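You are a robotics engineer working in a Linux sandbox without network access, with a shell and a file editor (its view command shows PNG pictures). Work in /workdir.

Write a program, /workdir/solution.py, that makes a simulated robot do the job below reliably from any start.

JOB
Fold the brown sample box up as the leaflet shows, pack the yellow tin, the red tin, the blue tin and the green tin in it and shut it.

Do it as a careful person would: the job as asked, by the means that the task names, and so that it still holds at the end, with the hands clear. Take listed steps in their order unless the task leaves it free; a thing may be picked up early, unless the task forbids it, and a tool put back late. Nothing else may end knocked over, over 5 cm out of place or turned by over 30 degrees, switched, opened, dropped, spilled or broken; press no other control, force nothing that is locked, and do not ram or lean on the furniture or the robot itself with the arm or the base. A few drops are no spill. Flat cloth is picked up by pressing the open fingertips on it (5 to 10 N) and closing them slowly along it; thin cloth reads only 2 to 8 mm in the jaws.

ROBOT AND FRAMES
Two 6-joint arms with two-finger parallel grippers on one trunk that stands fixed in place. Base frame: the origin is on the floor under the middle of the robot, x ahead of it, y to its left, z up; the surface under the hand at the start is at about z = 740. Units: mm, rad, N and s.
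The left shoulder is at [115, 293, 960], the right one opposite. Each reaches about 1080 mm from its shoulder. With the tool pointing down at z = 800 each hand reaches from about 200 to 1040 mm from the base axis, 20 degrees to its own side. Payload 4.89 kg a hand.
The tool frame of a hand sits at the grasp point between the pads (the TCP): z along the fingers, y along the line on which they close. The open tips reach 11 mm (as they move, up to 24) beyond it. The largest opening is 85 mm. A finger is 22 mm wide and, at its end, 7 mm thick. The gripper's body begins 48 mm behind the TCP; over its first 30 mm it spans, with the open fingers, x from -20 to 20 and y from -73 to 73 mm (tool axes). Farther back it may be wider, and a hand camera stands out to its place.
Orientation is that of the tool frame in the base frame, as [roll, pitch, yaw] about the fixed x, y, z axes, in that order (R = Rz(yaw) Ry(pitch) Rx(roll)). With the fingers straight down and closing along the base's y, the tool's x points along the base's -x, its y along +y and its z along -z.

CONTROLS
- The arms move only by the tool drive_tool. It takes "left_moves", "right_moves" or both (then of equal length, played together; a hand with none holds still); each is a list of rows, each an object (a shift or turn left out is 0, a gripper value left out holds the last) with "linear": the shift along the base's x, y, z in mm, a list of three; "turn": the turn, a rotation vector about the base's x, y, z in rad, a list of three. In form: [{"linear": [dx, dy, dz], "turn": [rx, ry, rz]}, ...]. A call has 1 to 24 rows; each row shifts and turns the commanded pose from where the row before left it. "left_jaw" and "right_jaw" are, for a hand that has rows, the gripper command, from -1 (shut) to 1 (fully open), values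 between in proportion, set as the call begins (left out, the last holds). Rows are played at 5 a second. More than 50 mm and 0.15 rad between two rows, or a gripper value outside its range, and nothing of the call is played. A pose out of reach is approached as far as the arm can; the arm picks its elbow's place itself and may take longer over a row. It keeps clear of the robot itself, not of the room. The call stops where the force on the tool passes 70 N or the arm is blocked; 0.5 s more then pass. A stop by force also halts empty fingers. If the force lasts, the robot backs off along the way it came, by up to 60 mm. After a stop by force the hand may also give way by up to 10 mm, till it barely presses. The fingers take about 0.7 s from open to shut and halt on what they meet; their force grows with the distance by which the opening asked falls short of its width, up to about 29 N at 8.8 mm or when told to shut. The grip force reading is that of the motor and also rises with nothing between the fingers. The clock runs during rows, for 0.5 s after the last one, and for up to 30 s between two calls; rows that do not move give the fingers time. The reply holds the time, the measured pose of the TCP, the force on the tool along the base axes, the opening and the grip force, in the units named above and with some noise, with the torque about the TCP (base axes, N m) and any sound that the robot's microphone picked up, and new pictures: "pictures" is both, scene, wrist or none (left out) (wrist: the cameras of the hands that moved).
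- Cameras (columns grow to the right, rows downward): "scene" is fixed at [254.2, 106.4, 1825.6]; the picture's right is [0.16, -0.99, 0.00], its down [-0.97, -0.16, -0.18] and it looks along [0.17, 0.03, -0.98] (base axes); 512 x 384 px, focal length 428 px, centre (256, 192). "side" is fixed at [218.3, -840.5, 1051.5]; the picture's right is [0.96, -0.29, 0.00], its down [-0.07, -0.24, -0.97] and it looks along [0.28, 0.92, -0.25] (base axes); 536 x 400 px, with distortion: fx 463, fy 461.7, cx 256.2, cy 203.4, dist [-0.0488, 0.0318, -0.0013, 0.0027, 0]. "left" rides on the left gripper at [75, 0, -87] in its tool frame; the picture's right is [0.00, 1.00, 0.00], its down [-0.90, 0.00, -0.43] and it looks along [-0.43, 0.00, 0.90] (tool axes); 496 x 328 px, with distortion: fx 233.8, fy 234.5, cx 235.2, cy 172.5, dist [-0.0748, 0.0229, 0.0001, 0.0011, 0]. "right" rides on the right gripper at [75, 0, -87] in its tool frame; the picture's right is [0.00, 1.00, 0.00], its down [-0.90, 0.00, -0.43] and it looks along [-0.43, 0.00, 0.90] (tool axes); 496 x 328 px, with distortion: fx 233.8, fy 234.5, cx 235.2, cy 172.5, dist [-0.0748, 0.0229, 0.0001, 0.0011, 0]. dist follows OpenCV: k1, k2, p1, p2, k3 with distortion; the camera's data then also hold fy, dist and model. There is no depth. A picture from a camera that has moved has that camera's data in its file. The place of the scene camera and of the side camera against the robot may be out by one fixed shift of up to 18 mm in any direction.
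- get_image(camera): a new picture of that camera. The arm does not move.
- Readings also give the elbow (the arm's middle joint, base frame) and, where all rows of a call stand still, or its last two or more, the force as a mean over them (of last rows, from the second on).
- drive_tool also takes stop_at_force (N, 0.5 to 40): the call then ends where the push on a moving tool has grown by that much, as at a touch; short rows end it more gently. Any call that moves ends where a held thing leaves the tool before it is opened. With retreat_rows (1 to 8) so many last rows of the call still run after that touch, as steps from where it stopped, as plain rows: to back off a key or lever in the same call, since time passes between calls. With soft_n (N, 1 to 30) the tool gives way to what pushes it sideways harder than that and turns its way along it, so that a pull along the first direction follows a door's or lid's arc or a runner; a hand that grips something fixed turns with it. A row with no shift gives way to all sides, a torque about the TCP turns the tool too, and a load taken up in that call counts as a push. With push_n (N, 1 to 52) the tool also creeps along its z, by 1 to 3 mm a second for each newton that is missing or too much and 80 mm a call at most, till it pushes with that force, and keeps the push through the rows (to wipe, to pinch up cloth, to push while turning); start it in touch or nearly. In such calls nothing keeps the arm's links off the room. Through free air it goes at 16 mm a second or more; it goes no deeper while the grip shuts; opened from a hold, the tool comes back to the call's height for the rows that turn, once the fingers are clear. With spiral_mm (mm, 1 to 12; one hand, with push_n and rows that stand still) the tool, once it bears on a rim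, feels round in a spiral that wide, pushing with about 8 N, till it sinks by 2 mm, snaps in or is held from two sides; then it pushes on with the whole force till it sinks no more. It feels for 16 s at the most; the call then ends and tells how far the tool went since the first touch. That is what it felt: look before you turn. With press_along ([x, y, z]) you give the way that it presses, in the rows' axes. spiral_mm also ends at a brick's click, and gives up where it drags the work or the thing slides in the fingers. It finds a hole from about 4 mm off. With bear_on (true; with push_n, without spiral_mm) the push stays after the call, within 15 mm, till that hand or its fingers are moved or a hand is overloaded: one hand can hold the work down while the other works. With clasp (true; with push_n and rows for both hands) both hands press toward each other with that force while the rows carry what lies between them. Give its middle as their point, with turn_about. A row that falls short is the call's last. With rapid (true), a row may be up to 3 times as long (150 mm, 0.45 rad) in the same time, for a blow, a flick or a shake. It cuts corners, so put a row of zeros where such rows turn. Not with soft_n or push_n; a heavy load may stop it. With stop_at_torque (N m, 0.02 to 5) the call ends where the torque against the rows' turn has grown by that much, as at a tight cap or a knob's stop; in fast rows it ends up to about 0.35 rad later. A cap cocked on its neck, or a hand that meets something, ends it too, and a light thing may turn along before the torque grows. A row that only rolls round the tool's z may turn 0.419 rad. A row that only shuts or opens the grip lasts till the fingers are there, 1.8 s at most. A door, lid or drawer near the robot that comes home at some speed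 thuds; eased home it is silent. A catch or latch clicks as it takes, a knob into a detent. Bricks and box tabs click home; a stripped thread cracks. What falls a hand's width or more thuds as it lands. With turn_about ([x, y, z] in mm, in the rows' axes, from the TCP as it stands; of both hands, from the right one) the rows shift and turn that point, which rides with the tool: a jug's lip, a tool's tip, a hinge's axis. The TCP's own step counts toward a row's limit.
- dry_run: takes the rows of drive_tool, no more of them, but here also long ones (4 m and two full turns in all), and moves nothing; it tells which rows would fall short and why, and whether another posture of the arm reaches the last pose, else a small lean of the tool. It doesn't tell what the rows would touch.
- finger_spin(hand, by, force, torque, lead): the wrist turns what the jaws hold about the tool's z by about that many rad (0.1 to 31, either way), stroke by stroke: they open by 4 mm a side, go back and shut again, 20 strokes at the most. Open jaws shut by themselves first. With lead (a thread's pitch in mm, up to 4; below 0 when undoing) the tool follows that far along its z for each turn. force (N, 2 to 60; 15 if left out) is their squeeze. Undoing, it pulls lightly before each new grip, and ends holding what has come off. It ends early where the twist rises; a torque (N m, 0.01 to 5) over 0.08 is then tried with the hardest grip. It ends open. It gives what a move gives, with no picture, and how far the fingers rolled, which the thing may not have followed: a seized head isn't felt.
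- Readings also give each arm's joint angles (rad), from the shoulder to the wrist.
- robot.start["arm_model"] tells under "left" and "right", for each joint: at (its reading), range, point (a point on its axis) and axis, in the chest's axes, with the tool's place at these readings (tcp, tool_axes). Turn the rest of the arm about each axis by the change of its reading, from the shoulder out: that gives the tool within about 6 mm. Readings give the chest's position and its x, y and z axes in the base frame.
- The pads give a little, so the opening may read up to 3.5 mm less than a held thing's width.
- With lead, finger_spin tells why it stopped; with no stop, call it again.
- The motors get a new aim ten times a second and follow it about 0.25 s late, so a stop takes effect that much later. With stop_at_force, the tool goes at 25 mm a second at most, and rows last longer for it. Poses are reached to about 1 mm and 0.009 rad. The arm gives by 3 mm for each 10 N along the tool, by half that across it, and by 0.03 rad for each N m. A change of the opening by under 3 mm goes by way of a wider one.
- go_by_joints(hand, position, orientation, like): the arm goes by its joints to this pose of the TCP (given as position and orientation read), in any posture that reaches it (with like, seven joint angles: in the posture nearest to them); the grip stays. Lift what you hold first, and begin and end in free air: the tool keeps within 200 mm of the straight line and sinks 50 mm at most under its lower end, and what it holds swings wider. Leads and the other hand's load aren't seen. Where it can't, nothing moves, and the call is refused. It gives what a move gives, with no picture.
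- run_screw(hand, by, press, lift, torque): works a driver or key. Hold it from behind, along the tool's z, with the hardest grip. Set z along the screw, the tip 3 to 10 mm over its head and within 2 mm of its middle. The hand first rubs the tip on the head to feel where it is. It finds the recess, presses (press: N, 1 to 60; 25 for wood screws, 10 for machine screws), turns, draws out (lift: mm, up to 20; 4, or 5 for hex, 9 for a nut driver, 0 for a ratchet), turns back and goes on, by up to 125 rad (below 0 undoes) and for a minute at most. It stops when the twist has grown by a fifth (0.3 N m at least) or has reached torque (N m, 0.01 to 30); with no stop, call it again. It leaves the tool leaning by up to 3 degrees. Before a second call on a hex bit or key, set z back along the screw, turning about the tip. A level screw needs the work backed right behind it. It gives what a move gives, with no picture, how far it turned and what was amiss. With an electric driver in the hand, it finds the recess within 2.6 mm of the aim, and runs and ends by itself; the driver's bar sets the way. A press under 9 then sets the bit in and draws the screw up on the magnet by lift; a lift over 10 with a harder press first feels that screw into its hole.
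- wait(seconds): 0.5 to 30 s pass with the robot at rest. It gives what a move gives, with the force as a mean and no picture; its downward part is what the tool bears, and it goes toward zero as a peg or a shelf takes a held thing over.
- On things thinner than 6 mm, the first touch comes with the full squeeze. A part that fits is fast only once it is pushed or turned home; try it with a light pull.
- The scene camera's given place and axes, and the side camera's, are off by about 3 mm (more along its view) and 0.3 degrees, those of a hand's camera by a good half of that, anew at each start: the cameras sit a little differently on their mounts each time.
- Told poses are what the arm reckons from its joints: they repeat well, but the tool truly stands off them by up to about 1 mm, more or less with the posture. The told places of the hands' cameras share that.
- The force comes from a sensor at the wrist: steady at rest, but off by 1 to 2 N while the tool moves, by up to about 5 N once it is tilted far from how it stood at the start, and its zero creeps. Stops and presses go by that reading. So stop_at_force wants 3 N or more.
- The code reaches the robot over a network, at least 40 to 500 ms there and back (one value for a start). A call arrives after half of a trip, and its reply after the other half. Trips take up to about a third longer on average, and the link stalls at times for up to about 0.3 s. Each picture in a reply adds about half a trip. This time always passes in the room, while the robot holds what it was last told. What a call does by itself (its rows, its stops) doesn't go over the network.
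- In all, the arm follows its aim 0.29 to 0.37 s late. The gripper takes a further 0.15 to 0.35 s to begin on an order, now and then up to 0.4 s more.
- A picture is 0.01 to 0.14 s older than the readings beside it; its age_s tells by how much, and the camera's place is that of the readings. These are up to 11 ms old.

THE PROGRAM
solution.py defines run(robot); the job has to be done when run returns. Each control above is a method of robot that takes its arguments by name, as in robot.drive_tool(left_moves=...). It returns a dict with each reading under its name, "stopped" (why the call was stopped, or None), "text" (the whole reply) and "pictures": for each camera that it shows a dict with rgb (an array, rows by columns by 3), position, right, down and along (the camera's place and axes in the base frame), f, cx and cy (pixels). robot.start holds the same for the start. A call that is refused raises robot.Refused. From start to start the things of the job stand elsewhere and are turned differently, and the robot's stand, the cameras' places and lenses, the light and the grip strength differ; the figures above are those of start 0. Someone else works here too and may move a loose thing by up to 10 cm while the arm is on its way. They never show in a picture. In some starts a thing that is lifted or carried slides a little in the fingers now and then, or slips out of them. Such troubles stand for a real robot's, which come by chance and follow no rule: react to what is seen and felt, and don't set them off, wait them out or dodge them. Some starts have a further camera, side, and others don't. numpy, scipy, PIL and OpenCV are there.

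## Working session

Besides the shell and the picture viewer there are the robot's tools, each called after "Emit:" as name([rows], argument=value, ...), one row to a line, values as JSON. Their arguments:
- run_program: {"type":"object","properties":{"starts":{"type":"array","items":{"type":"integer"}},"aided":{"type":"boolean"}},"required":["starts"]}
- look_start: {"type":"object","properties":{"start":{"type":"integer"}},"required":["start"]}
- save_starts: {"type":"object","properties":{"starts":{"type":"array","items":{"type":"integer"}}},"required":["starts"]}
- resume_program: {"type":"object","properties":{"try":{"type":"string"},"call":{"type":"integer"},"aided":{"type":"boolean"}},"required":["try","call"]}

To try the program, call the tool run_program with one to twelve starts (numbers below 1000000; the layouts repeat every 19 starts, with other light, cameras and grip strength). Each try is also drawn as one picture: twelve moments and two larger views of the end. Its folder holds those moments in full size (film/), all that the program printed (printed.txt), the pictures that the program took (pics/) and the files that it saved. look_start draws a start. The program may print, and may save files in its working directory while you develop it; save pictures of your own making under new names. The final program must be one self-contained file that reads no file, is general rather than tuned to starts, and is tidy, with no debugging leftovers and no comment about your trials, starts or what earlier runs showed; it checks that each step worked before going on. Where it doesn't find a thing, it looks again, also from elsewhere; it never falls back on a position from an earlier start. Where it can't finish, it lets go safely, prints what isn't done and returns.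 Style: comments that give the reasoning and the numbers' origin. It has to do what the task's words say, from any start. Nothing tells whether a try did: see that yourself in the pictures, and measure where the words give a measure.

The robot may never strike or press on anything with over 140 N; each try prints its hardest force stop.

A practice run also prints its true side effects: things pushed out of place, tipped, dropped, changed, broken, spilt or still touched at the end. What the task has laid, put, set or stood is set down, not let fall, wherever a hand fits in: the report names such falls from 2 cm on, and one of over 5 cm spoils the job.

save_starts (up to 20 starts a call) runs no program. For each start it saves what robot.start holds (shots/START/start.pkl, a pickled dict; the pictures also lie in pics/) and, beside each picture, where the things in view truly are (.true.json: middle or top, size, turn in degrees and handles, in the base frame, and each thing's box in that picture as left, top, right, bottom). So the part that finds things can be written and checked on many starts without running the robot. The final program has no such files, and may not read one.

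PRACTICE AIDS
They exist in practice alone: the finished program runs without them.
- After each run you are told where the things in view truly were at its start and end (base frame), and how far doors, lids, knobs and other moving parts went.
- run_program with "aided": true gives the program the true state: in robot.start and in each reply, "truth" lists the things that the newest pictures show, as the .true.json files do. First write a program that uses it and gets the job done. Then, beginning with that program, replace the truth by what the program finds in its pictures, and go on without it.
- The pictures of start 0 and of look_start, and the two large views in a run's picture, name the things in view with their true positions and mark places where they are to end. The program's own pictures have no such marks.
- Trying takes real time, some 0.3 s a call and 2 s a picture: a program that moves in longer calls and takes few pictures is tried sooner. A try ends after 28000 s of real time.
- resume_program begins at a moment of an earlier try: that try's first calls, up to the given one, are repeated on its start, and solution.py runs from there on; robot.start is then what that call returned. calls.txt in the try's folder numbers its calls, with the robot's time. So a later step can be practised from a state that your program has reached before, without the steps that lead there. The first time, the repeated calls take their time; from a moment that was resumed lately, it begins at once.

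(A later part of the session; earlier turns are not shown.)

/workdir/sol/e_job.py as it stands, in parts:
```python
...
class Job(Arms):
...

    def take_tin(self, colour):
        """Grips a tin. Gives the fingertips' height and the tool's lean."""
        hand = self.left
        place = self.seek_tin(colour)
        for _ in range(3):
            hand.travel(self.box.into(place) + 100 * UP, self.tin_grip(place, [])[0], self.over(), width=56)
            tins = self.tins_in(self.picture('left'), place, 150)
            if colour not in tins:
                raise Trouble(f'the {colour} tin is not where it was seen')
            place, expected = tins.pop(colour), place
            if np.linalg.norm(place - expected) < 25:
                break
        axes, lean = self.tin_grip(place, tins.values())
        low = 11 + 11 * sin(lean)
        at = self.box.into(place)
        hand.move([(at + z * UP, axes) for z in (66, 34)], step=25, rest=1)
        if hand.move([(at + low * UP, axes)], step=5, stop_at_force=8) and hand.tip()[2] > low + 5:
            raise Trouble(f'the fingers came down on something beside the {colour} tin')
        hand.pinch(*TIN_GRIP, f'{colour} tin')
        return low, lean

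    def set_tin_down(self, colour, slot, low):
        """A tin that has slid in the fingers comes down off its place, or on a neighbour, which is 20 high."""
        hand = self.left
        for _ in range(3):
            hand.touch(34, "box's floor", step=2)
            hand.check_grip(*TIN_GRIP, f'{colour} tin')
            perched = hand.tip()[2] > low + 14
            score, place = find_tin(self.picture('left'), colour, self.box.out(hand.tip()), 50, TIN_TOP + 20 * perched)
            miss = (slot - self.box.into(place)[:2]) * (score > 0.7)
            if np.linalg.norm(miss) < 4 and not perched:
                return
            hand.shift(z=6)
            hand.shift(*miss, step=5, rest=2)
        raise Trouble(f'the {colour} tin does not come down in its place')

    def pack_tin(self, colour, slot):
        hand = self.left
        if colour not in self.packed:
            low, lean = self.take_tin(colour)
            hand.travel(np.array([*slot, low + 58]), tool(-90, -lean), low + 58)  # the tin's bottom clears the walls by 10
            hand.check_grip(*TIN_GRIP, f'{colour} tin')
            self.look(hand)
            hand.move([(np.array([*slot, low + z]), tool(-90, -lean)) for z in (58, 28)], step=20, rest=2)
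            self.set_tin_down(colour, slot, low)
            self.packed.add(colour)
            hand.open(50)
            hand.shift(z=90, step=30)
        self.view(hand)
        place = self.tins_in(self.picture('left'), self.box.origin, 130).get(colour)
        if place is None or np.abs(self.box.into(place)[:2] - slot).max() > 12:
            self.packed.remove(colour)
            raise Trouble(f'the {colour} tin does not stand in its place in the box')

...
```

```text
truly, parts that move: brown sample box left lid wing turns from 90 (shut) to 0 (open) degrees: 0 at the start, 0 to 172 on the way, 96.7 at the end; brown sample box left back ear turns from 90 (shut) to 0 (open) degrees: 0 at the start, -11 to 158.4 on the way, 89.4 at the end; brown sample box lid turns from 90 (shut) to 0 (open) degrees: 0 at the start, -1.4 to 92.2 on the way, 92.2 at the end; brown sample box lid flap turns from 90 (shut) to 0 (open) degrees: 0 at the start, 0 to 110.3 on the way, 87.3 at the end; brown sample box back wall turns from 90 (shut) to 0 (open) degrees: -0 at the start, -0.7 to 90.6 on the way, 87.3 at the end; brown sample box left side turns from 90 (shut) to 0 (open) degrees: 0 at the start, 0 to 139.8 on the way, 90.4 at the end; brown sample box right lid wing turns from 90 (shut) to 0 (open) degrees: 0 at the start, 0 to 172 on the way, 96.4 at the end; brown sample box right back ear turns from 90 (shut) to 0 (open) degrees: 0 at the start, -12.7 to 159.3 on the way, 89.4 at the end
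done

start 18: the program ran to its end; ended at 1019 s after 443 calls; force stops 0; side effects: none; picture: runs/041_start18/film.png
truly, at the start (base frame, mm): brown sample box middle [437.0, -200.0, 741.0], turned 177.0 degrees; yellow tin middle [410.0, 114.0, 754.0], turned -115.0 degrees; brown sample box inside top [437.0, -201.0, 743.0], turned 177.0 degrees; red tin middle [480.0, 124.0, 754.0], turned -101.0 degrees; blue tin middle [548.0, 101.0, 754.0], turned -87.0 degrees; green tin middle [618.0, 111.0, 754.0], turned -73.0 degrees; brown sample box left side middle [547.0, -206.0, 741.0], turned to 0.0 degrees (shut 90.0, open 0.0); brown sample box left front ear middle [553.0, -112.0, 741.0], turned to -0.0 degrees (shut 90.0, open 0.0); brown sample box front wall middle [442.0, -107.0, 741.0], turned to -0.0 degrees (shut 90.0, open 0.0); brown sample box wall top middle [444.0, -79.0, 741.0], turned to -0.0 degrees (shut 90.0, open 0.0); brown sample box left back ear middle [541.0, -299.0, 741.0], turned to 0.0 degrees (shut 90.0, open 0.0); brown sample box inner wall middle [446.0, -52.0, 741.0], turned to 0.0 degrees (shut 90.0, open 0.0); checked towel middle [776.0, 143.0, 760.0], its own corners [[819.0, 24.0, 741.0], [868.0, 79.0, 741.0], [669.0, 241.0, 743.0], [787.0, 135.0, 785.0]], 22% lying open; brown sample box back wall middle [431.0, -293.0, 741.0], turned to -0.0 degrees (shut 90.0, open 0.0); sample box leaflet middle [808.0, -231.0, 873.0], turned -90.0 degrees; brown sample box right side middle [326.0, -193.0, 741.0], turned to 0.0 degrees (shut 90.0, open 0.0)
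truly, at the end (base frame, mm): brown sample box middle [478.0, -143.0, 741.0], turned -173.0 degrees; yellow tin middle [512.0, -167.0, 753.0], turned 173.0 degrees; brown sample box inside top [478.0, -145.0, 743.0], turned -173.0 degrees; red tin middle [448.0, -176.0, 753.0], turned -149.0 degrees; blue tin middle [506.0, -118.0, 753.0], turned -167.0 degrees; green tin middle [442.0, -124.0, 753.0], turned -128.0 degrees; sample tray middle [514.0, 112.0, 744.0], turned -95.0 degrees; brown sample box wall top middle [470.0, -78.0, 790.0], turned to 86.5 degrees (shut 90.0, open 0.0); brown sample box back wall middle [486.0, -213.0, 766.0], turned to 87.3 degrees (shut 90.0, open 0.0); brown sample box right back ear middle [426.0, -216.0, 766.0], turned to 89.4 degrees (shut 90.0, open 0.0); brown sample box front wall middle [470.0, -74.0, 766.0], turned to 89.4 degrees (shut 90.0, open 0.0); brown sample box left front ear middle [527.0, -71.0, 765.0], turned to 89.6 degrees (shut 90.0, open 0.0); brown sample box inner wall middle [470.0, -81.0, 766.0], turned to 92.7 degrees (shut 90.0, open 0.0); brown sample box lid flap middle [471.0, -86.0, 773.0], turned to 88.0 degrees (shut 90.0, open 0.0); brown sample box right front ear middle [413.0, -84.0, 766.0], turned to 89.6 degrees (shut 90.0, open 0.0); brown sample box left back ear middle [544.0, -202.0, 765.0], turned to 89.4 degrees (shut 90.0, open 0.0)
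truly, parts that move: brown sample box left side turns from 90 (shut) to 0 (open) degrees: 0 at the start, 0 to 140.1 on the way, 90.2 at the end; brown sample box left front ear turns from 90 (shut) to 0 (open) degrees: -0 at the start, -11.6 to 160.7 on the way, 89.6 at the end; brown sample box front wall turns from 90 (shut) to 0 (open) degrees: -0 at the start, -0.1 to 90.7 on the way, 89.4 at the end; brown sample box wall top turns from 90 (shut) to 0 (open) degrees: -0 at the start, -0 to 98.4 on the way, 86.5 at the end; brown sample box left back ear turns from 90 (shut) to 0 (open) degrees: 0 at the start, -11.6 to 158.4 on the way, 89.4 at the end; brown sample box inner wall turns from 90 (shut) to 0 (open) degrees: 0 at the start, 0 to 109.1 on the way, 92.7 at the end; brown sample box back wall turns from 90 (shut) to 0 (open) degrees: -0 at the start, -0.9 to 90.6 on the way, 87.3 at the end; brown sample box right side turns from 90 (shut) to 0 (open) degrees: 0 at the start, 0 to 139.5 on the way, 89.1 at the end
Trying to pack the yellow tin: the left hand does not feel the box's floor
Trying to pack the blue tin: the left hand does not hold the blue tin: its jaws read 0.0 mm
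Trying to pack the blue tin: the left hand does not feel the box's floor
done

start 23: the program ran to its end; ended at 816 s after 392 calls; force stops 0; side effects: none; picture: runs/041_start23/film.png
truly, at the start (base frame, mm): brown sample box middle [498.0, -213.0, 741.0], turned -147.0 degrees; yellow tin middle [568.0, 248.0, 754.0], turned 102.0 degrees; brown sample box inside top [499.0, -214.0, 743.0], turned -147.0 degrees; red tin middle [518.0, 198.0, 754.0], turned 116.0 degrees; blue tin middle [452.0, 174.0, 754.0], turned 130.0 degrees; green tin middle [402.0, 124.0, 754.0], turned 144.0 degrees; brown sample box back wall middle [549.0, -291.0, 741.0], turned to -0.0 degrees (shut 90.0, open 0.0); checked towel middle [776.0, 193.0, 760.0], its own corners [[819.0, 74.0, 741.0], [868.0, 129.0, 741.0], [669.0, 291.0, 743.0], [787.0, 185.0, 785.0]], 22% lying open; brown sample box left back ear middle [641.0, -229.0, 741.0], turned to 0.0 degrees (shut 90.0, open 0.0); brown sample box lid middle [597.0, -364.0, 741.0], turned to 0.0 degrees (shut 90.0, open 0.0); brown sample box left side middle [590.0, -152.0, 741.0], turned to 0.0 degrees (shut 90.0, open 0.0); brown sample box right back ear middle [456.0, -351.0, 741.0], turned to 0.0 degrees (shut 90.0, open 0.0); brown sample box left lid wing middle [682.0, -312.0, 741.0], turned to 0.0 degrees (shut 90.0, open 0.0); sample box leaflet middle [812.0, -185.0, 873.0], turned -82.0 degrees; brown sample box right side middle [405.0, -273.0, 741.0], turned to 0.0 degrees (shut 90.0, open 0.0); sample tray middle [485.0, 186.0, 744.0], turned 122.0 degrees
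truly, at the end (base frame, mm): brown sample box middle [486.0, -135.0, 741.0], turned -175.0 degrees; yellow tin middle [519.0, -161.0, 753.0], turned 32.0 degrees; brown sample box inside top [487.0, -137.0, 743.0], turned -175.0 degrees; red tin middle [456.0, -167.0, 753.0], turned 53.0 degrees; blue tin middle [516.0, -109.0, 753.0], turned 77.0 degrees; green tin middle [451.0, -115.0, 753.0], turned 101.0 degrees; sample tray middle [485.0, 186.0, 744.0], turned 122.0 degrees; brown sample box wall top middle [480.0, -69.0, 790.0], turned to 85.3 degrees (shut 90.0, open 0.0); brown sample box back wall middle [493.0, -205.0, 766.0], turned to 87.2 degrees (shut 90.0, open 0.0); brown sample box right back ear middle [433.0, -206.0, 766.0], turned to 89.4 degrees (shut 90.0, open 0.0); brown sample box front wall middle [480.0, -66.0, 766.0], turned to 89.4 degrees (shut 90.0, open 0.0); brown sample box lid flap middle [481.0, -78.0, 775.0], turned to 88.7 degrees (shut 90.0, open 0.0); brown sample box inner wall middle [480.0, -73.0, 766.0], turned to 93.8 degrees (shut 90.0, open 0.0); brown sample box left front ear middle [537.0, -64.0, 765.0], turned to 89.6 degrees (shut 90.0, open 0.0); brown sample box right front ear middle [423.0, -75.0, 766.0], turned to 89.6 degrees (shut 90.0, open 0.0); brown sample box left back ear middle [552.0, -195.0, 765.0], turned to 89.4 degrees (shut 90.0, open 0.0)
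truly, parts that move: brown sample box back wall turns from 90 (shut) to 0 (open) degrees: -0 at the start, -0.5 to 90.5 on the way, 87.2 at the end; brown sample box left back ear turns from 90 (shut) to 0 (open) degrees: 0 at the start, -14.3 to 158.2 on the way, 89.4 at the end; brown sample box lid turns from 90 (shut) to 0 (open) degrees: 0 at the start, -0.8 to 90.5 on the way, 90.5 at the end; brown sample box left side turns from 90 (shut) to 0 (open) degrees: 0 at the start, 0 to 141.4 on the way, 90.5 at the end; brown sample box right back ear turns from 90 (shut) to 0 (open) degrees: 0 at the start, -4.8 to 159.2 on the way, 89.4 at the end; brown sample box left lid wing turns from 90 (shut) to 0 (open) degrees: 0 at the start, 0 to 172 on the way, 96.9 at the end; brown sample box right side turns from 90 (shut) to 0 (open) degrees: 0 at the start, 0 to 136.9 on the way, 89 at the end; brown sample box right lid wing turns from 90 (shut) to 0 (open) degrees: 0 at the start, 0 to 172 on the way, 96.7 at the end
done

start 24: the program ran to its end; ended at 941 s after 408 calls; force stops 0; side effects: none; picture: runs/041_start24/film.png
truly, at the start (base frame, mm): brown sample box middle [555.0, -56.0, 741.0], turned -165.0 degrees; yellow tin middle [383.0, 279.0, 754.0], turned -125.0 degrees; brown sample box inside top [556.0, -58.0, 743.0], turned -165.0 degrees; red tin middle [453.0, 277.0, 754.0], turned -111.0 degrees; blue tin middle [516.0, 243.0, 754.0], turned -97.0 degrees; green tin middle [587.0, 241.0, 754.0], turned -83.0 degrees; brown sample box back wall middle [580.0, -146.0, 741.0], turned to -0.0 degrees (shut 90.0, open 0.0); brown sample box right side middle [449.0, -86.0, 741.0], turned to 0.0 degrees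 (shut 90.0, open 0.0); brown sample box front wall middle [531.0, 34.0, 741.0], turned to -0.0 degrees (shut 90.0, open 0.0); brown sample box left side middle [662.0, -27.0, 741.0], turned to 0.0 degrees (shut 90.0, open 0.0); brown sample box right back ear middle [474.0, -175.0, 741.0], turned to 0.0 degrees (shut 90.0, open 0.0); sample tray middle [485.0, 260.0, 744.0], turned -105.0 degrees; brown sample box left back ear middle [687.0, -116.0, 741.0], turned to 0.0 degrees (shut 90.0, open 0.0); brown sample box wall top middle [523.0, 60.0, 741.0], turned to -0.0 degrees (shut 90.0, open 0.0); brown sample box right front ear middle [424.0, 6.0, 741.0], turned to -0.0 degrees (shut 90.0, open 0.0); brown sample box lid middle [604.0, -231.0, 741.0], turned to 0.0 degrees (shut 90.0, open 0.0)
truly, at the end (base frame, mm): brown sample box middle [510.0, -84.0, 741.0], turned -174.0 degrees; yellow tin middle [545.0, -110.0, 753.0], turned 175.0 degrees; brown sample box inside top [510.0, -86.0, 743.0], turned -174.0 degrees; red tin middle [481.0, -117.0, 753.0], turned -175.0 degrees; blue tin middle [540.0, -58.0, 753.0], turned -160.0 degrees; green tin middle [474.0, -66.0, 753.0], turned 177.0 degrees; sample tray middle [485.0, 260.0, 744.0], turned -105.0 degrees; brown sample box wall top middle [503.0, -18.0, 789.0], turned to 90.8 degrees (shut 90.0, open 0.0); brown sample box right back ear middle [457.0, -156.0, 766.0], turned to 89.4 degrees (shut 90.0, open 0.0); brown sample box back wall middle [517.0, -154.0, 766.0], turned to 87.3 degrees (shut 90.0, open 0.0); brown sample box front wall middle [503.0, -15.0, 766.0], turned to 89.4 degrees (shut 90.0, open 0.0); brown sample box inner wall middle [503.0, -22.0, 766.0], turned to 88.3 degrees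 (shut 90.0, open 0.0); brown sample box lid flap middle [504.0, -26.0, 772.0], turned to 87.7 degrees (shut 90.0, open 0.0); brown sample box right front ear middle [446.0, -24.0, 766.0], turned to 89.6 degrees (shut 90.0, open 0.0); brown sample box left front ear middle [560.0, -12.0, 766.0], turned to 89.6 degrees (shut 90.0, open 0.0); brown sample box left back ear middle [576.0, -143.0, 765.0], turned to 89.4 degrees (shut 90.0, open 0.0)
truly, parts that move: brown sample box back wall turns from 90 (shut) to 0 (open) degrees: -0 at the start, -0.9 to 90.5 on the way, 87.3 at the end; brown sample box right side turns from 90 (shut) to 0 (open) degrees: 0 at the start, 0 to 139.2 on the way, 89.3 at the end; brown sample box front wall turns from 90 (shut) to 0 (open) degrees: -0 at the start, -0.1 to 90.7 on the way, 89.4 at the end; brown sample box left side turns from 90 (shut) to 0 (open) degrees: 0 at the start, 0 to 140.3 on the way, 90 at the end; brown sample box right back ear turns from 90 (shut) to 0 (open) degrees: 0 at the start, -9.6 to 158.7 on the way, 89.4 at the end; brown sample box left back ear turns from 90 (shut) to 0 (open) degrees: 0 at the start, -12.1 to 158.2 on the way, 89.4 at the end; brown sample box wall top turns from 90 (shut) to 0 (open) degrees: -0 at the start, -0 to 98.3 on the way, 90.8 at the end; brown sample box right front ear turns from 90 (shut) to 0 (open) degrees: -0 at the start, -9.7 to 160.2 on the way, 89.6 at the end
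Trying to pack the green tin: the left hand does not feel the box's floor
done

start 25: the program ran to its end; ended at 893 s after 406 calls; force stops 0; side effects: none; picture: runs/041_start25/film.png
truly, at the start (base frame, mm): brown sample box middle [482.0, -109.0, 741.0], turned 161.0 degrees; yellow tin middle [391.0, 212.0, 754.0], turned -123.0 degrees; brown sample box inside top [481.0, -111.0, 743.0], turned 161.0 degrees; red tin middle [461.0, 212.0, 754.0], turned -109.0 degrees; blue tin middle [525.0, 181.0, 754.0], turned -95.0 degrees; green tin middle [596.0, 181.0, 754.0], turned -81.0 degrees; brown sample box left side middle [586.0, -144.0, 741.0], turned to 0.0 degrees (shut 90.0, open 0.0); brown sample box left back ear middle [557.0, -232.0, 741.0], turned to 0.0 degrees (shut 90.0, open 0.0); brown sample box back wall middle [452.0, -197.0, 741.0], turned to -0.0 degrees (shut 90.0, open 0.0); brown sample box left front ear middle [617.0, -54.0, 741.0], turned to -0.0 degrees (shut 90.0, open 0.0); brown sample box front wall middle [511.0, -21.0, 741.0], turned to -0.0 degrees (shut 90.0, open 0.0); brown sample box wall top middle [520.0, 5.0, 741.0], turned to -0.0 degrees (shut 90.0, open 0.0); brown sample box left lid wing middle [518.0, -315.0, 741.0], turned to 0.0 degrees (shut 90.0, open 0.0); brown sample box lid middle [424.0, -281.0, 741.0], turned to 0.0 degrees (shut 90.0, open 0.0); brown sample box right side middle [377.0, -74.0, 741.0], turned to 0.0 degrees (shut 90.0, open 0.0); brown sample box inner wall middle [529.0, 31.0, 741.0], turned to 0.0 degrees (shut 90.0, open 0.0)
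truly, at the end (base frame, mm): brown sample box middle [511.0, -125.0, 741.0], turned -167.0 degrees; yellow tin middle [548.0, -146.0, 753.0], turned -169.0 degrees; brown sample box inside top [511.0, -127.0, 743.0], turned -167.0 degrees; red tin middle [486.0, -162.0, 753.0], turned -159.0 degrees; blue tin middle [537.0, -96.0, 753.0], turned -145.0 degrees; green tin middle [474.0, -111.0, 753.0], turned -160.0 degrees; sample tray middle [493.0, 196.0, 744.0], turned -103.0 degrees; brown sample box right back ear middle [467.0, -203.0, 766.0], turned to 89.4 degrees (shut 90.0, open 0.0); brown sample box wall top middle [496.0, -61.0, 790.0], turned to 86.9 degrees (shut 90.0, open 0.0); brown sample box back wall middle [526.0, -194.0, 766.0], turned to 87.3 degrees (shut 90.0, open 0.0); brown sample box front wall middle [496.0, -58.0, 766.0], turned to 89.4 degrees (shut 90.0, open 0.0); brown sample box left front ear middle [552.0, -48.0, 765.0], turned to 89.6 degrees (shut 90.0, open 0.0); brown sample box inner wall middle [497.0, -64.0, 766.0], turned to 92.3 degrees (shut 90.0, open 0.0); brown sample box lid flap middle [498.0, -69.0, 772.0], turned to 87.9 degrees (shut 90.0, open 0.0); brown sample box right front ear middle [440.0, -73.0, 766.0], turned to 89.6 degrees (shut 90.0, open 0.0); brown sample box left back ear middle [583.0, -177.0, 765.0], turned to 89.4 degrees (shut 90.0, open 0.0)
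truly, parts that move: brown sample box left side turns from 90 (shut) to 0 (open) degrees: 0 at the start, 0 to 141.2 on the way, 90.1 at the end; brown sample box left back ear turns from 90 (shut) to 0 (open) degrees: 0 at the start, -13.8 to 158.4 on the way, 89.4 at the end; brown sample box back wall turns from 90 (shut) to 0 (open) degrees: -0 at the start, -0.8 to 90.6 on the way, 87.3 at the end; brown sample box left front ear turns from 90 (shut) to 0 (open) degrees: -0 at the start, -13.8 to 161.2 on the way, 89.6 at the end; brown sample box front wall turns from 90 (shut) to 0 (open) degrees: -0 at the start, -0.1 to 90.5 on the way, 89.4 at the end; brown sample box wall top turns from 90 (shut) to 0 (open) degrees: -0 at the start, -0 to 97.9 on the way, 86.9 at the end; brown sample box left lid wing turns from 90 (shut) to 0 (open) degrees: 0 at the start, 0 to 172 on the way, 97.3 at the end; brown sample box lid turns from 90 (shut) to 0 (open) degrees: 0 at the start, -0.5 to 91.5 on the way, 91.5 at the end
Trying to pack the green tin: the left hand does not feel the box's floor
done

start 28: the program ran to its end; ended at 852 s after 393 calls; force stops 0; side effects: none; picture: runs/041_start28/film.png
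truly, at the start (base frame, mm): brown sample box middle [501.0, -57.0, 741.0], turned -173.0 degrees; yellow tin middle [304.0, 227.0, 754.0], turned -103.0 degrees; brown sample box inside top [501.0, -59.0, 743.0], turned -173.0 degrees; red tin middle [371.0, 252.0, 754.0], turned -89.0 degrees; blue tin middle [441.0, 245.0, 754.0], turned -75.0 degrees; green tin middle [508.0, 270.0, 754.0], turned -61.0 degrees; brown sample box left side middle [611.0, -44.0, 741.0], turned to 0.0 degrees (shut 90.0, open 0.0); brown sample box back wall middle [512.0, -149.0, 741.0], turned to -0.0 degrees (shut 90.0, open 0.0); sample tray middle [406.0, 249.0, 744.0], turned -83.0 degrees; brown sample box left back ear middle [622.0, -136.0, 741.0], turned to 0.0 degrees (shut 90.0, open 0.0); sample box leaflet middle [807.0, -71.0, 873.0], turned -74.0 degrees; brown sample box front wall middle [490.0, 36.0, 741.0], turned to -0.0 degrees (shut 90.0, open 0.0); brown sample box left front ear middle [599.0, 51.0, 741.0], turned to -0.0 degrees (shut 90.0, open 0.0); brown sample box wall top middle [486.0, 63.0, 741.0], turned to -0.0 degrees (shut 90.0, open 0.0); brown sample box lid middle [523.0, -237.0, 741.0], turned to 0.0 degrees (shut 90.0, open 0.0); brown sample box left lid wing middle [622.0, -228.0, 741.0], turned to 0.0 degrees (shut 90.0, open 0.0)
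truly, at the end (base frame, mm): brown sample box middle [477.0, -77.0, 741.0], turned -173.0 degrees; yellow tin middle [512.0, -102.0, 753.0], turned -147.0 degrees; brown sample box inside top [477.0, -79.0, 743.0], turned -173.0 degrees; red tin middle [448.0, -108.0, 753.0], turned -144.0 degrees; blue tin middle [507.0, -49.0, 753.0], turned -132.0 degrees; green tin middle [441.0, -59.0, 753.0], turned -110.0 degrees; sample tray middle [406.0, 249.0, 744.0], turned -83.0 degrees; brown sample box wall top middle [469.0, -11.0, 790.0], turned to 88.5 degrees (shut 90.0, open 0.0); brown sample box back wall middle [486.0, -147.0, 766.0], turned to 87.3 degrees (shut 90.0, open 0.0); brown sample box right back ear middle [426.0, -150.0, 766.0], turned to 89.4 degrees (shut 90.0, open 0.0); brown sample box front wall middle [468.0, -8.0, 766.0], turned to 89.4 degrees (shut 90.0, open 0.0); brown sample box left front ear middle [525.0, -4.0, 765.0], turned to 89.6 degrees (shut 90.0, open 0.0); yellow t-shirt middle [711.0, -430.0, 775.0], its own corners (two of the hem, then the upper outer ends) [[792.0, -435.0, 742.0], [716.0, -453.0, 741.0], [695.0, -332.0, 741.0], [772.0, -503.0, 743.0]], the middle of its top edge [619.0, -377.0, 742.0], 17% lying open; brown sample box inner wall middle [469.0, -15.0, 766.0], turned to 90.7 degrees (shut 90.0, open 0.0); brown sample box lid flap middle [470.0, -20.0, 771.0], turned to 87.5 degrees (shut 90.0, open 0.0); brown sample box right front ear middle [411.0, -19.0, 766.0], turned to 89.6 degrees (shut 90.0, open 0.0)
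truly, parts that move: brown sample box left side turns from 90 (shut) to 0 (open) degrees: 0 at the start, 0 to 141 on the way, 90.7 at the end; brown sample box back wall turns from 90 (shut) to 0 (open) degrees: -0 at the start, -1.3 to 90.6 on the way, 87.3 at the end; brown sample box left back ear turns from 90 (shut) to 0 (open) degrees: 0 at the start, -13.5 to 158.2 on the way, 89.5 at the end; brown sample box front wall turns from 90 (shut) to 0 (open) degrees: -0 at the start, -0.1 to 90.8 on the way, 89.4 at the end; brown sample box left front ear turns from 90 (shut) to 0 (open) degrees: -0 at the start, -13.5 to 160.5 on the way, 89.6 at the end; brown sample box wall top turns from 90 (shut) to 0 (open) degrees: -0 at the start, -0 to 98.2 on the way, 88.5 at the end; brown sample box lid turns from 90 (shut) to 0 (open) degrees: 0 at the start, -0.3 to 92.1 on the way, 92.1 at the end; brown sample box left lid wing turns from 90 (shut) to 0 (open) degrees: 0 at the start, 0 to 172 on the way, 97.2 at the end
Trying to pack the green tin: the left hand does not hold the green tin: its jaws read 0.0 mm
done

start 31: the program ran to its end; ended at 978 s after 410 calls; force stops 0; side effects: none; picture: runs/041_start31/film.png
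truly, at the start (base frame, mm): brown sample box middle [352.0, -167.0, 741.0], turned 176.0 degrees; yellow tin middle [333.0, 205.0, 754.0], turned -150.0 degrees; brown sample box inside top [352.0, -169.0, 743.0], turned 176.0 degrees; red tin middle [396.0, 172.0, 754.0], turned -136.0 degrees; blue tin middle [438.0, 116.0, 754.0], turned -122.0 degrees; green tin middle [502.0, 84.0, 754.0], turned -108.0 degrees; sample box leaflet middle [710.0, -230.0, 873.0], turned -90.0 degrees; brown sample box left back ear middle [456.0, -267.0, 741.0], turned to 0.0 degrees (shut 90.0, open 0.0); brown sample box left side middle [462.0, -174.0, 741.0], turned to -0.0 degrees (shut 90.0, open 0.0); brown sample box left lid wing middle [439.0, -357.0, 741.0], turned to 0.0 degrees (shut 90.0, open 0.0); checked towel middle [726.0, 143.0, 760.0], its own corners [[769.0, 24.0, 741.0], [818.0, 79.0, 741.0], [619.0, 241.0, 743.0], [737.0, 135.0, 785.0]], 22% lying open; sample tray middle [417.0, 144.0, 744.0], turned -130.0 degrees; brown sample box left front ear middle [468.0, -80.0, 741.0], turned to -0.0 degrees (shut 90.0, open 0.0); brown sample box back wall middle [346.0, -260.0, 741.0], turned to -0.0 degrees (shut 90.0, open 0.0); brown sample box lid middle [340.0, -348.0, 741.0], turned to -0.0 degrees (shut 90.0, open 0.0); yellow t-shirt middle [711.0, -580.0, 775.0], its own corners (two of the hem, then the upper outer ends) [[792.0, -585.0, 742.0], [716.0, -603.0, 741.0], [695.0, -482.0, 741.0], [772.0, -653.0, 743.0]], the middle of its top edge [619.0, -527.0, 742.0], 17% lying open
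truly, at the end (base frame, mm): brown sample box middle [420.0, -101.0, 741.0], turned -173.0 degrees; yellow tin middle [454.0, -126.0, 753.0], turned 136.0 degrees; brown sample box inside top [420.0, -103.0, 743.0], turned -173.0 degrees; red tin middle [390.0, -132.0, 753.0], turned 177.0 degrees; blue tin middle [450.0, -74.0, 753.0], turned -166.0 degrees; green tin middle [384.0, -82.0, 753.0], turned -154.0 degrees; sample tray middle [417.0, 144.0, 744.0], turned -130.0 degrees; brown sample box wall top middle [413.0, -35.0, 789.0], turned to 90.9 degrees (shut 90.0, open 0.0); brown sample box left front ear middle [470.0, -29.0, 765.0], turned to 89.6 degrees (shut 90.0, open 0.0); brown sample box back wall middle [428.0, -171.0, 766.0], turned to 87.3 degrees (shut 90.0, open 0.0); brown sample box front wall middle [412.0, -32.0, 766.0], turned to 89.4 degrees (shut 90.0, open 0.0); brown sample box left back ear middle [487.0, -160.0, 765.0], turned to 89.4 degrees (shut 90.0, open 0.0); brown sample box inner wall middle [413.0, -39.0, 766.0], turned to 88.3 degrees (shut 90.0, open 0.0); brown sample box lid flap middle [414.0, -44.0, 773.0], turned to 88.0 degrees (shut 90.0, open 0.0); brown sample box right back ear middle [368.0, -173.0, 766.0], turned to 89.4 degrees (shut 90.0, open 0.0); brown sample box right front ear middle [356.0, -42.0, 766.0], turned to 89.6 degrees (shut 90.0, open 0.0)
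truly, parts that move: brown sample box left back ear turns from 90 (shut) to 0 (open) degrees: 0 at the start, -12.1 to 158.5 on the way, 89.4 at the end; brown sample box left side turns from 90 (shut) to 0 (open) degrees: -0 at the start, -0 to 140.4 on the way, 90.3 at the end; brown sample box left lid wing turns from 90 (shut) to 0 (open) degrees: 0 at the start, 0 to 172 on the way, 97.8 at the end; brown sample box left front ear turns from 90 (shut) to 0 (open) degrees: -0 at the start, -12.2 to 160 on the way, 89.6 at the end; brown sample box back wall turns from 90 (shut) to 0 (open) degrees: -0 at the start, -0.9 to 90.8 on the way, 87.3 at the end; brown sample box lid turns from 90 (shut) to 0 (open) degrees: -0 at the start, -0.5 to 91.4 on the way, 91.4 at the end; brown sample box lid flap turns from 90 (shut) to 0 (open) degrees: 0 at the start, 0 to 111 on the way, 88 at the end; brown sample box right lid wing turns from 90 (shut) to 0 (open) degrees: 0 at the start, 0 to 172 on the way, 97.5 at the end
Trying to pack the yellow tin: the left hand does not feel the box's floor
done

start 52: the program ran to its end; ended at 935 s after 436 calls; force stops 0; side effects: none; picture: runs/041_start52/film.png
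truly, at the start (base frame, mm): brown sample box middle [391.0, -167.0, 741.0], turned 159.0 degrees; yellow tin middle [462.0, 201.0, 754.0], turned 73.0 degrees; brown sample box inside top [391.0, -168.0, 743.0], turned 159.0 degrees; red tin middle [394.0, 182.0, 754.0], turned 87.0 degrees; blue tin middle [324.0, 194.0, 754.0], turned 101.0 degrees; green tin middle [256.0, 175.0, 754.0], turned 115.0 degrees; sample box leaflet middle [703.0, -215.0, 873.0], turned -92.0 degrees; brown sample box left front ear middle [528.0, -117.0, 741.0], turned to -0.0 degrees (shut 90.0, open 0.0); brown sample box inner wall middle [444.0, -29.0, 741.0], turned to 0.0 degrees (shut 90.0, open 0.0); brown sample box wall top middle [434.0, -54.0, 741.0], turned to -0.0 degrees (shut 90.0, open 0.0); brown sample box front wall middle [425.0, -79.0, 741.0], turned to -0.0 degrees (shut 90.0, open 0.0); brown sample box left side middle [495.0, -206.0, 741.0], turned to 0.0 degrees (shut 90.0, open 0.0); sample tray middle [359.0, 188.0, 744.0], turned 93.0 degrees; brown sample box left back ear middle [462.0, -293.0, 741.0], turned to 0.0 degrees (shut 90.0, open 0.0); brown sample box right front ear middle [322.0, -39.0, 741.0], turned to -0.0 degrees (shut 90.0, open 0.0); checked towel middle [676.0, 143.0, 760.0], its own corners [[719.0, 24.0, 741.0], [768.0, 79.0, 741.0], [569.0, 241.0, 743.0], [687.0, 135.0, 785.0]], 22% lying open
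truly, at the end (base frame, mm): brown sample box middle [406.0, -68.0, 741.0], turned -174.0 degrees; yellow tin middle [441.0, -93.0, 753.0], turned -45.0 degrees; brown sample box inside top [406.0, -70.0, 743.0], turned -174.0 degrees; red tin middle [378.0, -100.0, 753.0], turned 37.0 degrees; blue tin middle [436.0, -41.0, 753.0], turned 57.0 degrees; green tin middle [371.0, -48.0, 753.0], turned 82.0 degrees; sample tray middle [359.0, 188.0, 744.0], turned 93.0 degrees; brown sample box left front ear middle [455.0, 3.0, 765.0], turned to 89.6 degrees (shut 90.0, open 0.0); checked towel middle [676.0, 143.0, 760.0], its own corners [[719.0, 24.0, 741.0], [768.0, 79.0, 741.0], [569.0, 241.0, 743.0], [687.0, 135.0, 785.0]], 22% lying open; brown sample box wall top middle [399.0, -3.0, 790.0], turned to 90.1 degrees (shut 90.0, open 0.0); brown sample box back wall middle [413.0, -138.0, 766.0], turned to 87.3 degrees (shut 90.0, open 0.0); brown sample box left back ear middle [472.0, -127.0, 765.0], turned to 89.4 degrees (shut 90.0, open 0.0); brown sample box front wall middle [398.0, 1.0, 766.0], turned to 89.4 degrees (shut 90.0, open 0.0); sample box leaflet middle [703.0, -215.0, 873.0], turned -92.0 degrees; brown sample box inner wall middle [399.0, -6.0, 766.0], turned to 89.0 degrees (shut 90.0, open 0.0); brown sample box lid flap middle [400.0, -11.0, 773.0], turned to 88.0 degrees (shut 90.0, open 0.0)
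truly, parts that move: brown sample box left front ear turns from 90 (shut) to 0 (open) degrees: -0 at the start, -12.9 to 159.7 on the way, 89.6 at the end; brown sample box inner wall turns from 90 (shut) to 0 (open) degrees: 0 at the start, 0 to 110.1 on the way, 89 at the end; brown sample box wall top turns from 90 (shut) to 0 (open) degrees: -0 at the start, -0 to 96.9 on the way, 90.1 at the end; brown sample box front wall turns from 90 (shut) to 0 (open) degrees: -0 at the start, -0.1 to 90.7 on the way, 89.4 at the end; brown sample box left side turns from 90 (shut) to 0 (open) degrees: 0 at the start, 0 to 140.7 on the way, 90.1 at the end; brown sample box left back ear turns from 90 (shut) to 0 (open) degrees: 0 at the start, -12.9 to 158.2 on the way, 89.4 at the end; brown sample box right front ear turns from 90 (shut) to 0 (open) degrees: -0 at the start, -11.1 to 160.2 on the way, 89.6 at the end; brown sample box left lid wing turns from 90 (shut) to 0 (open) degrees: 0 at the start, 0 to 172 on the way, 97.1 at the end
Trying to pack the yellow tin: the fingers came down on something beside the yellow tin
Trying to pack the yellow tin: the yellow tin does not stand in its place in the box
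Trying to pack the yellow tin: the yellow tin does not stand in its place in the box
done

start 40: the program ran to its end; ended at 858 s after 402 calls; force stops 0; side effects: none; picture: runs/041_start40/film.png
truly, at the start (base frame, mm): brown sample box middle [352.0, -148.0, 741.0], turned -34.0 degrees; yellow tin middle [527.0, 253.0, 754.0], turned 67.0 degrees; brown sample box inside top [353.0, -146.0, 743.0], turned -34.0 degrees; red tin middle [457.0, 240.0, 754.0], turned 81.0 degrees; blue tin middle [389.0, 260.0, 754.0], turned 95.0 degrees; green tin middle [319.0, 248.0, 754.0], turned 109.0 degrees; sample box leaflet middle [690.0, -124.0, 873.0], turned -89.0 degrees; checked towel middle [676.0, 243.0, 760.0], its own corners [[719.0, 124.0, 741.0], [768.0, 179.0, 741.0], [569.0, 341.0, 743.0], [687.0, 235.0, 785.0]], 22% lying open; brown sample box right back ear middle [495.0, -133.0, 741.0], turned to 0.0 degrees (shut 90.0, open 0.0); brown sample box right lid wing middle [538.0, -51.0, 741.0], turned to 0.0 degrees (shut 90.0, open 0.0); brown sample box right side middle [443.0, -210.0, 741.0], turned to 0.0 degrees (shut 90.0, open 0.0); brown sample box back wall middle [404.0, -70.0, 741.0], turned to -0.0 degrees (shut 90.0, open 0.0); brown sample box lid middle [453.0, 3.0, 741.0], turned to 0.0 degrees (shut 90.0, open 0.0); brown sample box lid flap middle [500.0, 72.0, 741.0], turned to 0.0 degrees (shut 90.0, open 0.0); brown sample box right front ear middle [390.0, -288.0, 741.0], turned to -0.0 degrees (shut 90.0, open 0.0); sample tray middle [423.0, 250.0, 744.0], turned 87.0 degrees
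truly, at the end (base frame, mm): brown sample box middle [396.0, -43.0, 741.0], turned -174.0 degrees; yellow tin middle [431.0, -67.0, 753.0], turned 3.0 degrees; brown sample box inside top [396.0, -45.0, 743.0], turned -174.0 degrees; red tin middle [367.0, -74.0, 753.0], turned 17.0 degrees; blue tin middle [426.0, -15.0, 753.0], turned 36.0 degrees; green tin middle [361.0, -24.0, 753.0], turned 58.0 degrees; sample tray middle [423.0, 250.0, 744.0], turned 87.0 degrees; checked towel middle [676.0, 243.0, 760.0], its own corners [[719.0, 124.0, 741.0], [768.0, 179.0, 741.0], [569.0, 341.0, 743.0], [687.0, 235.0, 785.0]], 22% lying open; yellow t-shirt middle [661.0, -480.0, 775.0], its own corners (two of the hem, then the upper outer ends) [[742.0, -485.0, 742.0], [666.0, -503.0, 741.0], [645.0, -382.0, 741.0], [722.0, -553.0, 743.0]], the middle of its top edge [569.0, -427.0, 742.0], 17% lying open; brown sample box left front ear middle [445.0, 29.0, 765.0], turned to 89.6 degrees (shut 90.0, open 0.0); brown sample box back wall middle [403.0, -113.0, 766.0], turned to 87.3 degrees (shut 90.0, open 0.0); brown sample box left back ear middle [462.0, -102.0, 765.0], turned to 89.4 degrees (shut 90.0, open 0.0); brown sample box wall top middle [389.0, 23.0, 790.0], turned to 86.6 degrees (shut 90.0, open 0.0); brown sample box front wall middle [388.0, 26.0, 766.0], turned to 89.4 degrees (shut 90.0, open 0.0); brown sample box inner wall middle [389.0, 19.0, 766.0], turned to 92.5 degrees (shut 90.0, open 0.0); brown sample box lid flap middle [389.0, 14.0, 773.0], turned to 87.9 degrees (shut 90.0, open 0.0)
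truly, parts that move: brown sample box right back ear turns from 90 (shut) to 0 (open) degrees: 0 at the start, -13.9 to 158.6 on the way, 89.4 at the end; brown sample box right lid wing turns from 90 (shut) to 0 (open) degrees: 0 at the start, 0 to 172 on the way, 97 at the end; brown sample box right side turns from 90 (shut) to 0 (open) degrees: 0 at the start, 0 to 141.2 on the way, 89.1 at the end; brown sample box back wall turns from 90 (shut) to 0 (open) degrees: -0 at the start, -1.1 to 90.7 on the way, 87.3 at the end; brown sample box lid turns from 90 (shut) to 0 (open) degrees: 0 at the start, -1.4 to 91.5 on the way, 91.5 at the end; brown sample box lid flap turns from 90 (shut) to 0 (open) degrees: 0 at the start, 0 to 112.6 on the way, 87.9 at the end; brown sample box right front ear turns from 90 (shut) to 0 (open) degrees: -0 at the start, -13.9 to 160.9 on the way, 89.6 at the end; brown sample box left lid wing turns from 90 (shut) to 0 (open) degrees: 0 at the start, 0 to 172 on the way, 97.1 at the end
Trying to pack the red tin: the left hand does not hold the red tin: its jaws read 0.0 mm
done

start 45: the program ran to its end; ended at 978 s after 398 calls; force stops 0; side effects: none; picture: runs/041_start45/film.png
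truly, at the start (base frame, mm): brown sample box middle [417.0, -208.0, 741.0], turned 152.0 degrees; yellow tin middle [373.0, 172.0, 754.0], turned -122.0 degrees; brown sample box inside top [416.0, -209.0, 743.0], turned 152.0 degrees; red tin middle [444.0, 174.0, 754.0], turned -108.0 degrees; blue tin middle [508.0, 144.0, 754.0], turned -94.0 degrees; green tin middle [579.0, 145.0, 754.0], turned -80.0 degrees; sample tray middle [476.0, 159.0, 744.0], turned -102.0 degrees; checked towel middle [776.0, 143.0, 760.0], its own corners [[819.0, 24.0, 741.0], [868.0, 79.0, 741.0], [669.0, 241.0, 743.0], [787.0, 135.0, 785.0]], 22% lying open; brown sample box left side middle [515.0, -259.0, 741.0], turned to -0.0 degrees (shut 90.0, open 0.0); brown sample box left back ear middle [472.0, -341.0, 741.0], turned to 0.0 degrees (shut 90.0, open 0.0); sample box leaflet middle [846.0, -217.0, 873.0], turned -108.0 degrees; brown sample box left front ear middle [559.0, -175.0, 741.0], turned to -0.0 degrees (shut 90.0, open 0.0); brown sample box left lid wing middle [420.0, -417.0, 741.0], turned to 0.0 degrees (shut 90.0, open 0.0); brown sample box back wall middle [374.0, -290.0, 741.0], turned to -0.0 degrees (shut 90.0, open 0.0); brown sample box inner wall middle [486.0, -77.0, 741.0], turned to -0.0 degrees (shut 90.0, open 0.0); brown sample box front wall middle [460.0, -125.0, 741.0], turned to -0.0 degrees (shut 90.0, open 0.0)
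truly, at the end (base frame, mm): brown sample box middle [466.0, -144.0, 741.0], turned -174.0 degrees; yellow tin middle [501.0, -169.0, 753.0], turned -168.0 degrees; brown sample box inside top [466.0, -146.0, 743.0], turned -174.0 degrees; red tin middle [438.0, -176.0, 753.0], turned -160.0 degrees; blue tin middle [496.0, -118.0, 753.0], turned -147.0 degrees; green tin middle [431.0, -125.0, 753.0], turned -136.0 degrees; sample tray middle [476.0, 159.0, 744.0], turned -102.0 degrees; brown sample box wall top middle [459.0, -78.0, 790.0], turned to 86.8 degrees (shut 90.0, open 0.0); brown sample box back wall middle [474.0, -214.0, 766.0], turned to 87.3 degrees (shut 90.0, open 0.0); brown sample box right back ear middle [414.0, -216.0, 766.0], turned to 89.4 degrees (shut 90.0, open 0.0); brown sample box front wall middle [459.0, -75.0, 766.0], turned to 89.4 degrees (shut 90.0, open 0.0); brown sample box left front ear middle [516.0, -72.0, 765.0], turned to 89.6 degrees (shut 90.0, open 0.0); brown sample box inner wall middle [460.0, -82.0, 766.0], turned to 92.3 degrees (shut 90.0, open 0.0); brown sample box lid flap middle [460.0, -87.0, 773.0], turned to 88.0 degrees (shut 90.0, open 0.0); brown sample box left back ear middle [532.0, -203.0, 765.0], turned to 89.4 degrees (shut 90.0, open 0.0); brown sample box right front ear middle [402.0, -85.0, 766.0], turned to 89.6 degrees (shut 90.0, open 0.0)
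truly, parts that move: brown sample box left side turns from 90 (shut) to 0 (open) degrees: -0 at the start, -0 to 142.3 on the way, 90.7 at the end; brown sample box left back ear turns from 90 (shut) to 0 (open) degrees: 0 at the start, -17.3 to 158.4 on the way, 89.4 at the end; brown sample box left front ear turns from 90 (shut) to 0 (open) degrees: -0 at the start, -17.3 to 161 on the way, 89.6 at the end; brown sample box left lid wing turns from 90 (shut) to 0 (open) degrees: 0 at the start, 0 to 172 on the way, 98.3 at the end; brown sample box back wall turns from 90 (shut) to 0 (open) degrees: -0 at the start, -0.8 to 90.6 on the way, 87.3 at the end; brown sample box inner wall turns from 90 (shut) to 0 (open) degrees: -0 at the start, -0 to 108.6 on the way, 92.3 at the end; brown sample box front wall turns from 90 (shut) to 0 (open) degrees: -0 at the start, -0.1 to 90.6 on the way, 89.4 at the end; brown sample box lid flap turns from 90 (shut) to 0 (open) degrees: 0 at the start, 0 to 113.6 on the way, 88 at the end
done
```

```bash
cd /workdir; cp -r sol sol_run41
f(){ ./lgs 41 $1 $2 $2 | grep -v "let_go\|^$" | sed -E 's/\| T.*//; s/set_tin_down/std/; s/pack_tin/pk/; s/take_tin/tk/' | cut -c1-210; }; f 11 18; f 18 17; f 18 19
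```

```text
== 18 pack the red tin (call 307, t 687)
 tins #308 scene red [-134.9 229.4] err [-2.5 -0.5 14] blue [-112.9 296.9] err [-2 -0.5 14]
 tins #310 left red [-136.5 228] err [-1 1 14] blue [-113 295.4] err [-2 1 14]
#311 tk:1157/pk |l [-136.2 227.7 33.8] F[0 0 0] w56.1 
#312 tk:1158/pk |l [-136.2 227.7 10.5] F[0 0 0] w56.1 
#313 pinch:506/tk |l [-136.3 227.6 7.9] F[0 0 0] w40.0 
 L #315 left (541.4 -116.2 4.5) gap 0.4 n205 0.89 
#316 pk:1185 |l [-32 -28.8 39.2] F[0 0 0] w40.0 
#317 touch:538/std |l [-31.5 -28.7 6.9] F[-1 1 5] w40.0 
!! Trying to pack the red tin: the left hand does not feel the box's floor
 tins #323 scene yellow [35.7 -26.6] err [-2 1 13] red [-30.6 -27.4] err [-1 0 13]
 tins #325 left yellow [34.2 -26.5] err [-0.5 1 13] red [-30.7 -28.9] err [-1 1.5 13]
#326 tk:1157/pk |l [-31.1 -28.8 33.7] F[0 0 0] w56.3 
#327 tk:1158/pk |l [-31.3 -28.7 11] F[0 0 0] w56.3 
#328 pinch:506/tk |l [-31.3 -28.6 8.1] F[0 0 0] w39.6 
 L #330 left (541.7 -117.1 5.0) gap 2.2 n210 0.78 
#331 pk:1185 |l [-32 -28.1 39] F[0 0 0] w39.6 
#332 touch:538/std |l [-32.2 -28 8.7] F[0 0 1] w39.6 touch 
#334 open:501/pk |l [-32.2 -28 10.4] F[0 0 0] w50.4 
#335 pk:1189 |l [-32.1 -27.8 100.2] F[0 0 0] w50.4 
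 L #337 left (541.4 -116.3 4.7) gap 1.6 n110 0.96 
 tins #338 left yellow [34 -25.4] err [-0.4 -0.2 13] red [-30.9 -27.6] err [-0.9 -0.7 13]
== 17 pack the yellow tin (call 308, t 749)
 tins #309 scene yellow [-37.4 266.8] err [2 -1 14] red [33.9 268.7] err [1.5 -1.5 14]
 tins #311 left yellow [-36.1 265.2] err [0.5 0.5 14]
#312 tk:1157/pk |l [-35.2 265.3 33.6] F[0 0 -1] w56.4 
#313 tk:1158/pk |l [-35.4 265.5 10.9] F[0 0 0] w56.4 
#314 pinch:506/tk |l [-35.5 265.5 8.1] F[1 0 0] w40.0 
 L #316 left (477.3 -146.0 6.9) gap 0.8 n203 0.78 
#317 pk:1185 |l [32.4 -28.5 39.6] F[0 0 -1] w40.0 
#318 touch:538/std |l [32.3 -28.6 6.8] F[0 0 3] w40.0 
!! Trying to pack the yellow tin: the left hand does not feel the box's floor
 tins #324 scene yellow [29.5 -27.8] err [3 -1 13]
 tins #326 left yellow [31 -27.9] err [1.5 -1 13]
#327 tk:1157/pk |l [31.2 -28.3 34.2] F[0 -1 0] w56.4 
#328 tk:1158/pk |l [31.4 -28 11.9] F[0 0 0] w56.7 
#329 pinch:506/tk |l [31.4 -28 8.5] F[0 0 0] w40.0 
 L #331 left (477.0 -145.2 7.4) gap 2.0 n203 0.99 
#332 pk:1185 |l [32.2 -27.3 39.1] F[0 0 -1] w40.0 
#333 touch:538/std |l [31.9 -27.5 8.6] F[0 0 2] w40.0 touch 
#335 open:501/pk |l [31.9 -27.5 10.2] F[0 0 1] w50.5 
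#336 pk:1189 |l [31.8 -27.4 100.3] F[-1 0 0] w50.5 
 L #338 left (477.2 -145.2 6.7) gap 1.9 n111 0.93 
 tins #339 left yellow [31.5 -27.9] err [0.3 0.2 13]
== 19 pack the blue tin (call 355, t 838)
 tins #356 scene yellow [29.6 -26.8] err [2 -0.5 13] red [-34 -28.3] err [2 -0.5 13]
 tins #358 left blue [98.8 236.9] err [0.5 -0.5 14]
 tins #360 left blue [98.8 236.9] err [0.5 -0.5 14]
#361 tk:1157/pk |l [99.2 236.9 34] F[0 0 0] w56.4 
#362 tk:1158/pk |l [99.6 236.7 11.3] F[0 0 0] w56.4 
#363 pinch:506/tk |l [99.5 236.8 6.9] F[0 0 0] w0.0 
!! Trying to pack the blue tin: the left hand does not hold the blue tin: its jaws read 0.0 mm
 tins #368 scene yellow [29.6 -26.8] err [2 -0.5 13] red [-34 -28.3] err [2 -0.5 13]
 tins #370 left blue [35.3 262.6] err [0.5 0.5 14] green [169.8 237.5] err [0 0.5 14]
 tins #372 left blue [35.3 262.6] err [0.5 0.5 14]
#373 tk:1157/pk |l [35.8 262.4 34.6] F[0 0 0] w56.4 
#374 tk:1158/pk |l [36.1 262.1 11.8] F[0 0 0] w56.4 
#375 pinch:506/tk |l [36 262.2 8.5] F[0 0 0] w40.0 
 L #377 left (477.6 -145.6 7.1) gap 1.0 n192 0.99 
#378 pk:1185 |l [31.8 22 39.7] F[0 0 0] w40.0 
#379 touch:538/std |l [31.8 22.1 7.3] F[-1 0 4] w40.0 
!! Trying to pack the blue tin: the left hand does not feel the box's floor
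 tins #385 scene yellow [29.4 -26.8] err [2 -0.5 13] red [-34.3 -27.9] err [2 -0.5 13] blue [29.5 23.1] err [2 0 13]
 tins #387 left yellow [30.8 -26.9] err [0.5 -0.5 13] red [-33 -29.6] err [0.5 1 13] blue [31 22.9] err [0.5 0 13]
#388 tk:1157/pk |l [31.3 23 33.5] F[0 0 0] w56.7 
#389 tk:1158/pk |l [31.1 23 10.3] F[0 0 0] w56.7 
#390 pinch:506/tk |l [31.1 23.1 7.5] F[0 0 0] w40.0 
 L #392 left (477.5 -145.8 6.9) gap 0.6 n195 0.99 
#393 pk:1185 |l [32 22 38.6] F[-1 0 0] w39.7 
#394 touch:538/std |l [31.8 22 8.2] F[0 0 1] w39.7 touch 
#396 open:501/pk |l [31.8 22 9.9] F[0 0 0] w50.5 
#397 pk:1189 |l [31.6 22.3 100.1] F[0 0 0] w50.5 
 L #399 left (477.4 -145.4 6.7) gap 0.9 n112 0.94 
 tins #400 left yellow [31.4 -27.9] err [0.1 0.4 13] red [-32.2 -29.4] err [0.1 0.4 13] blue [31.1 20.5] err [1.1 0.4 13]
```

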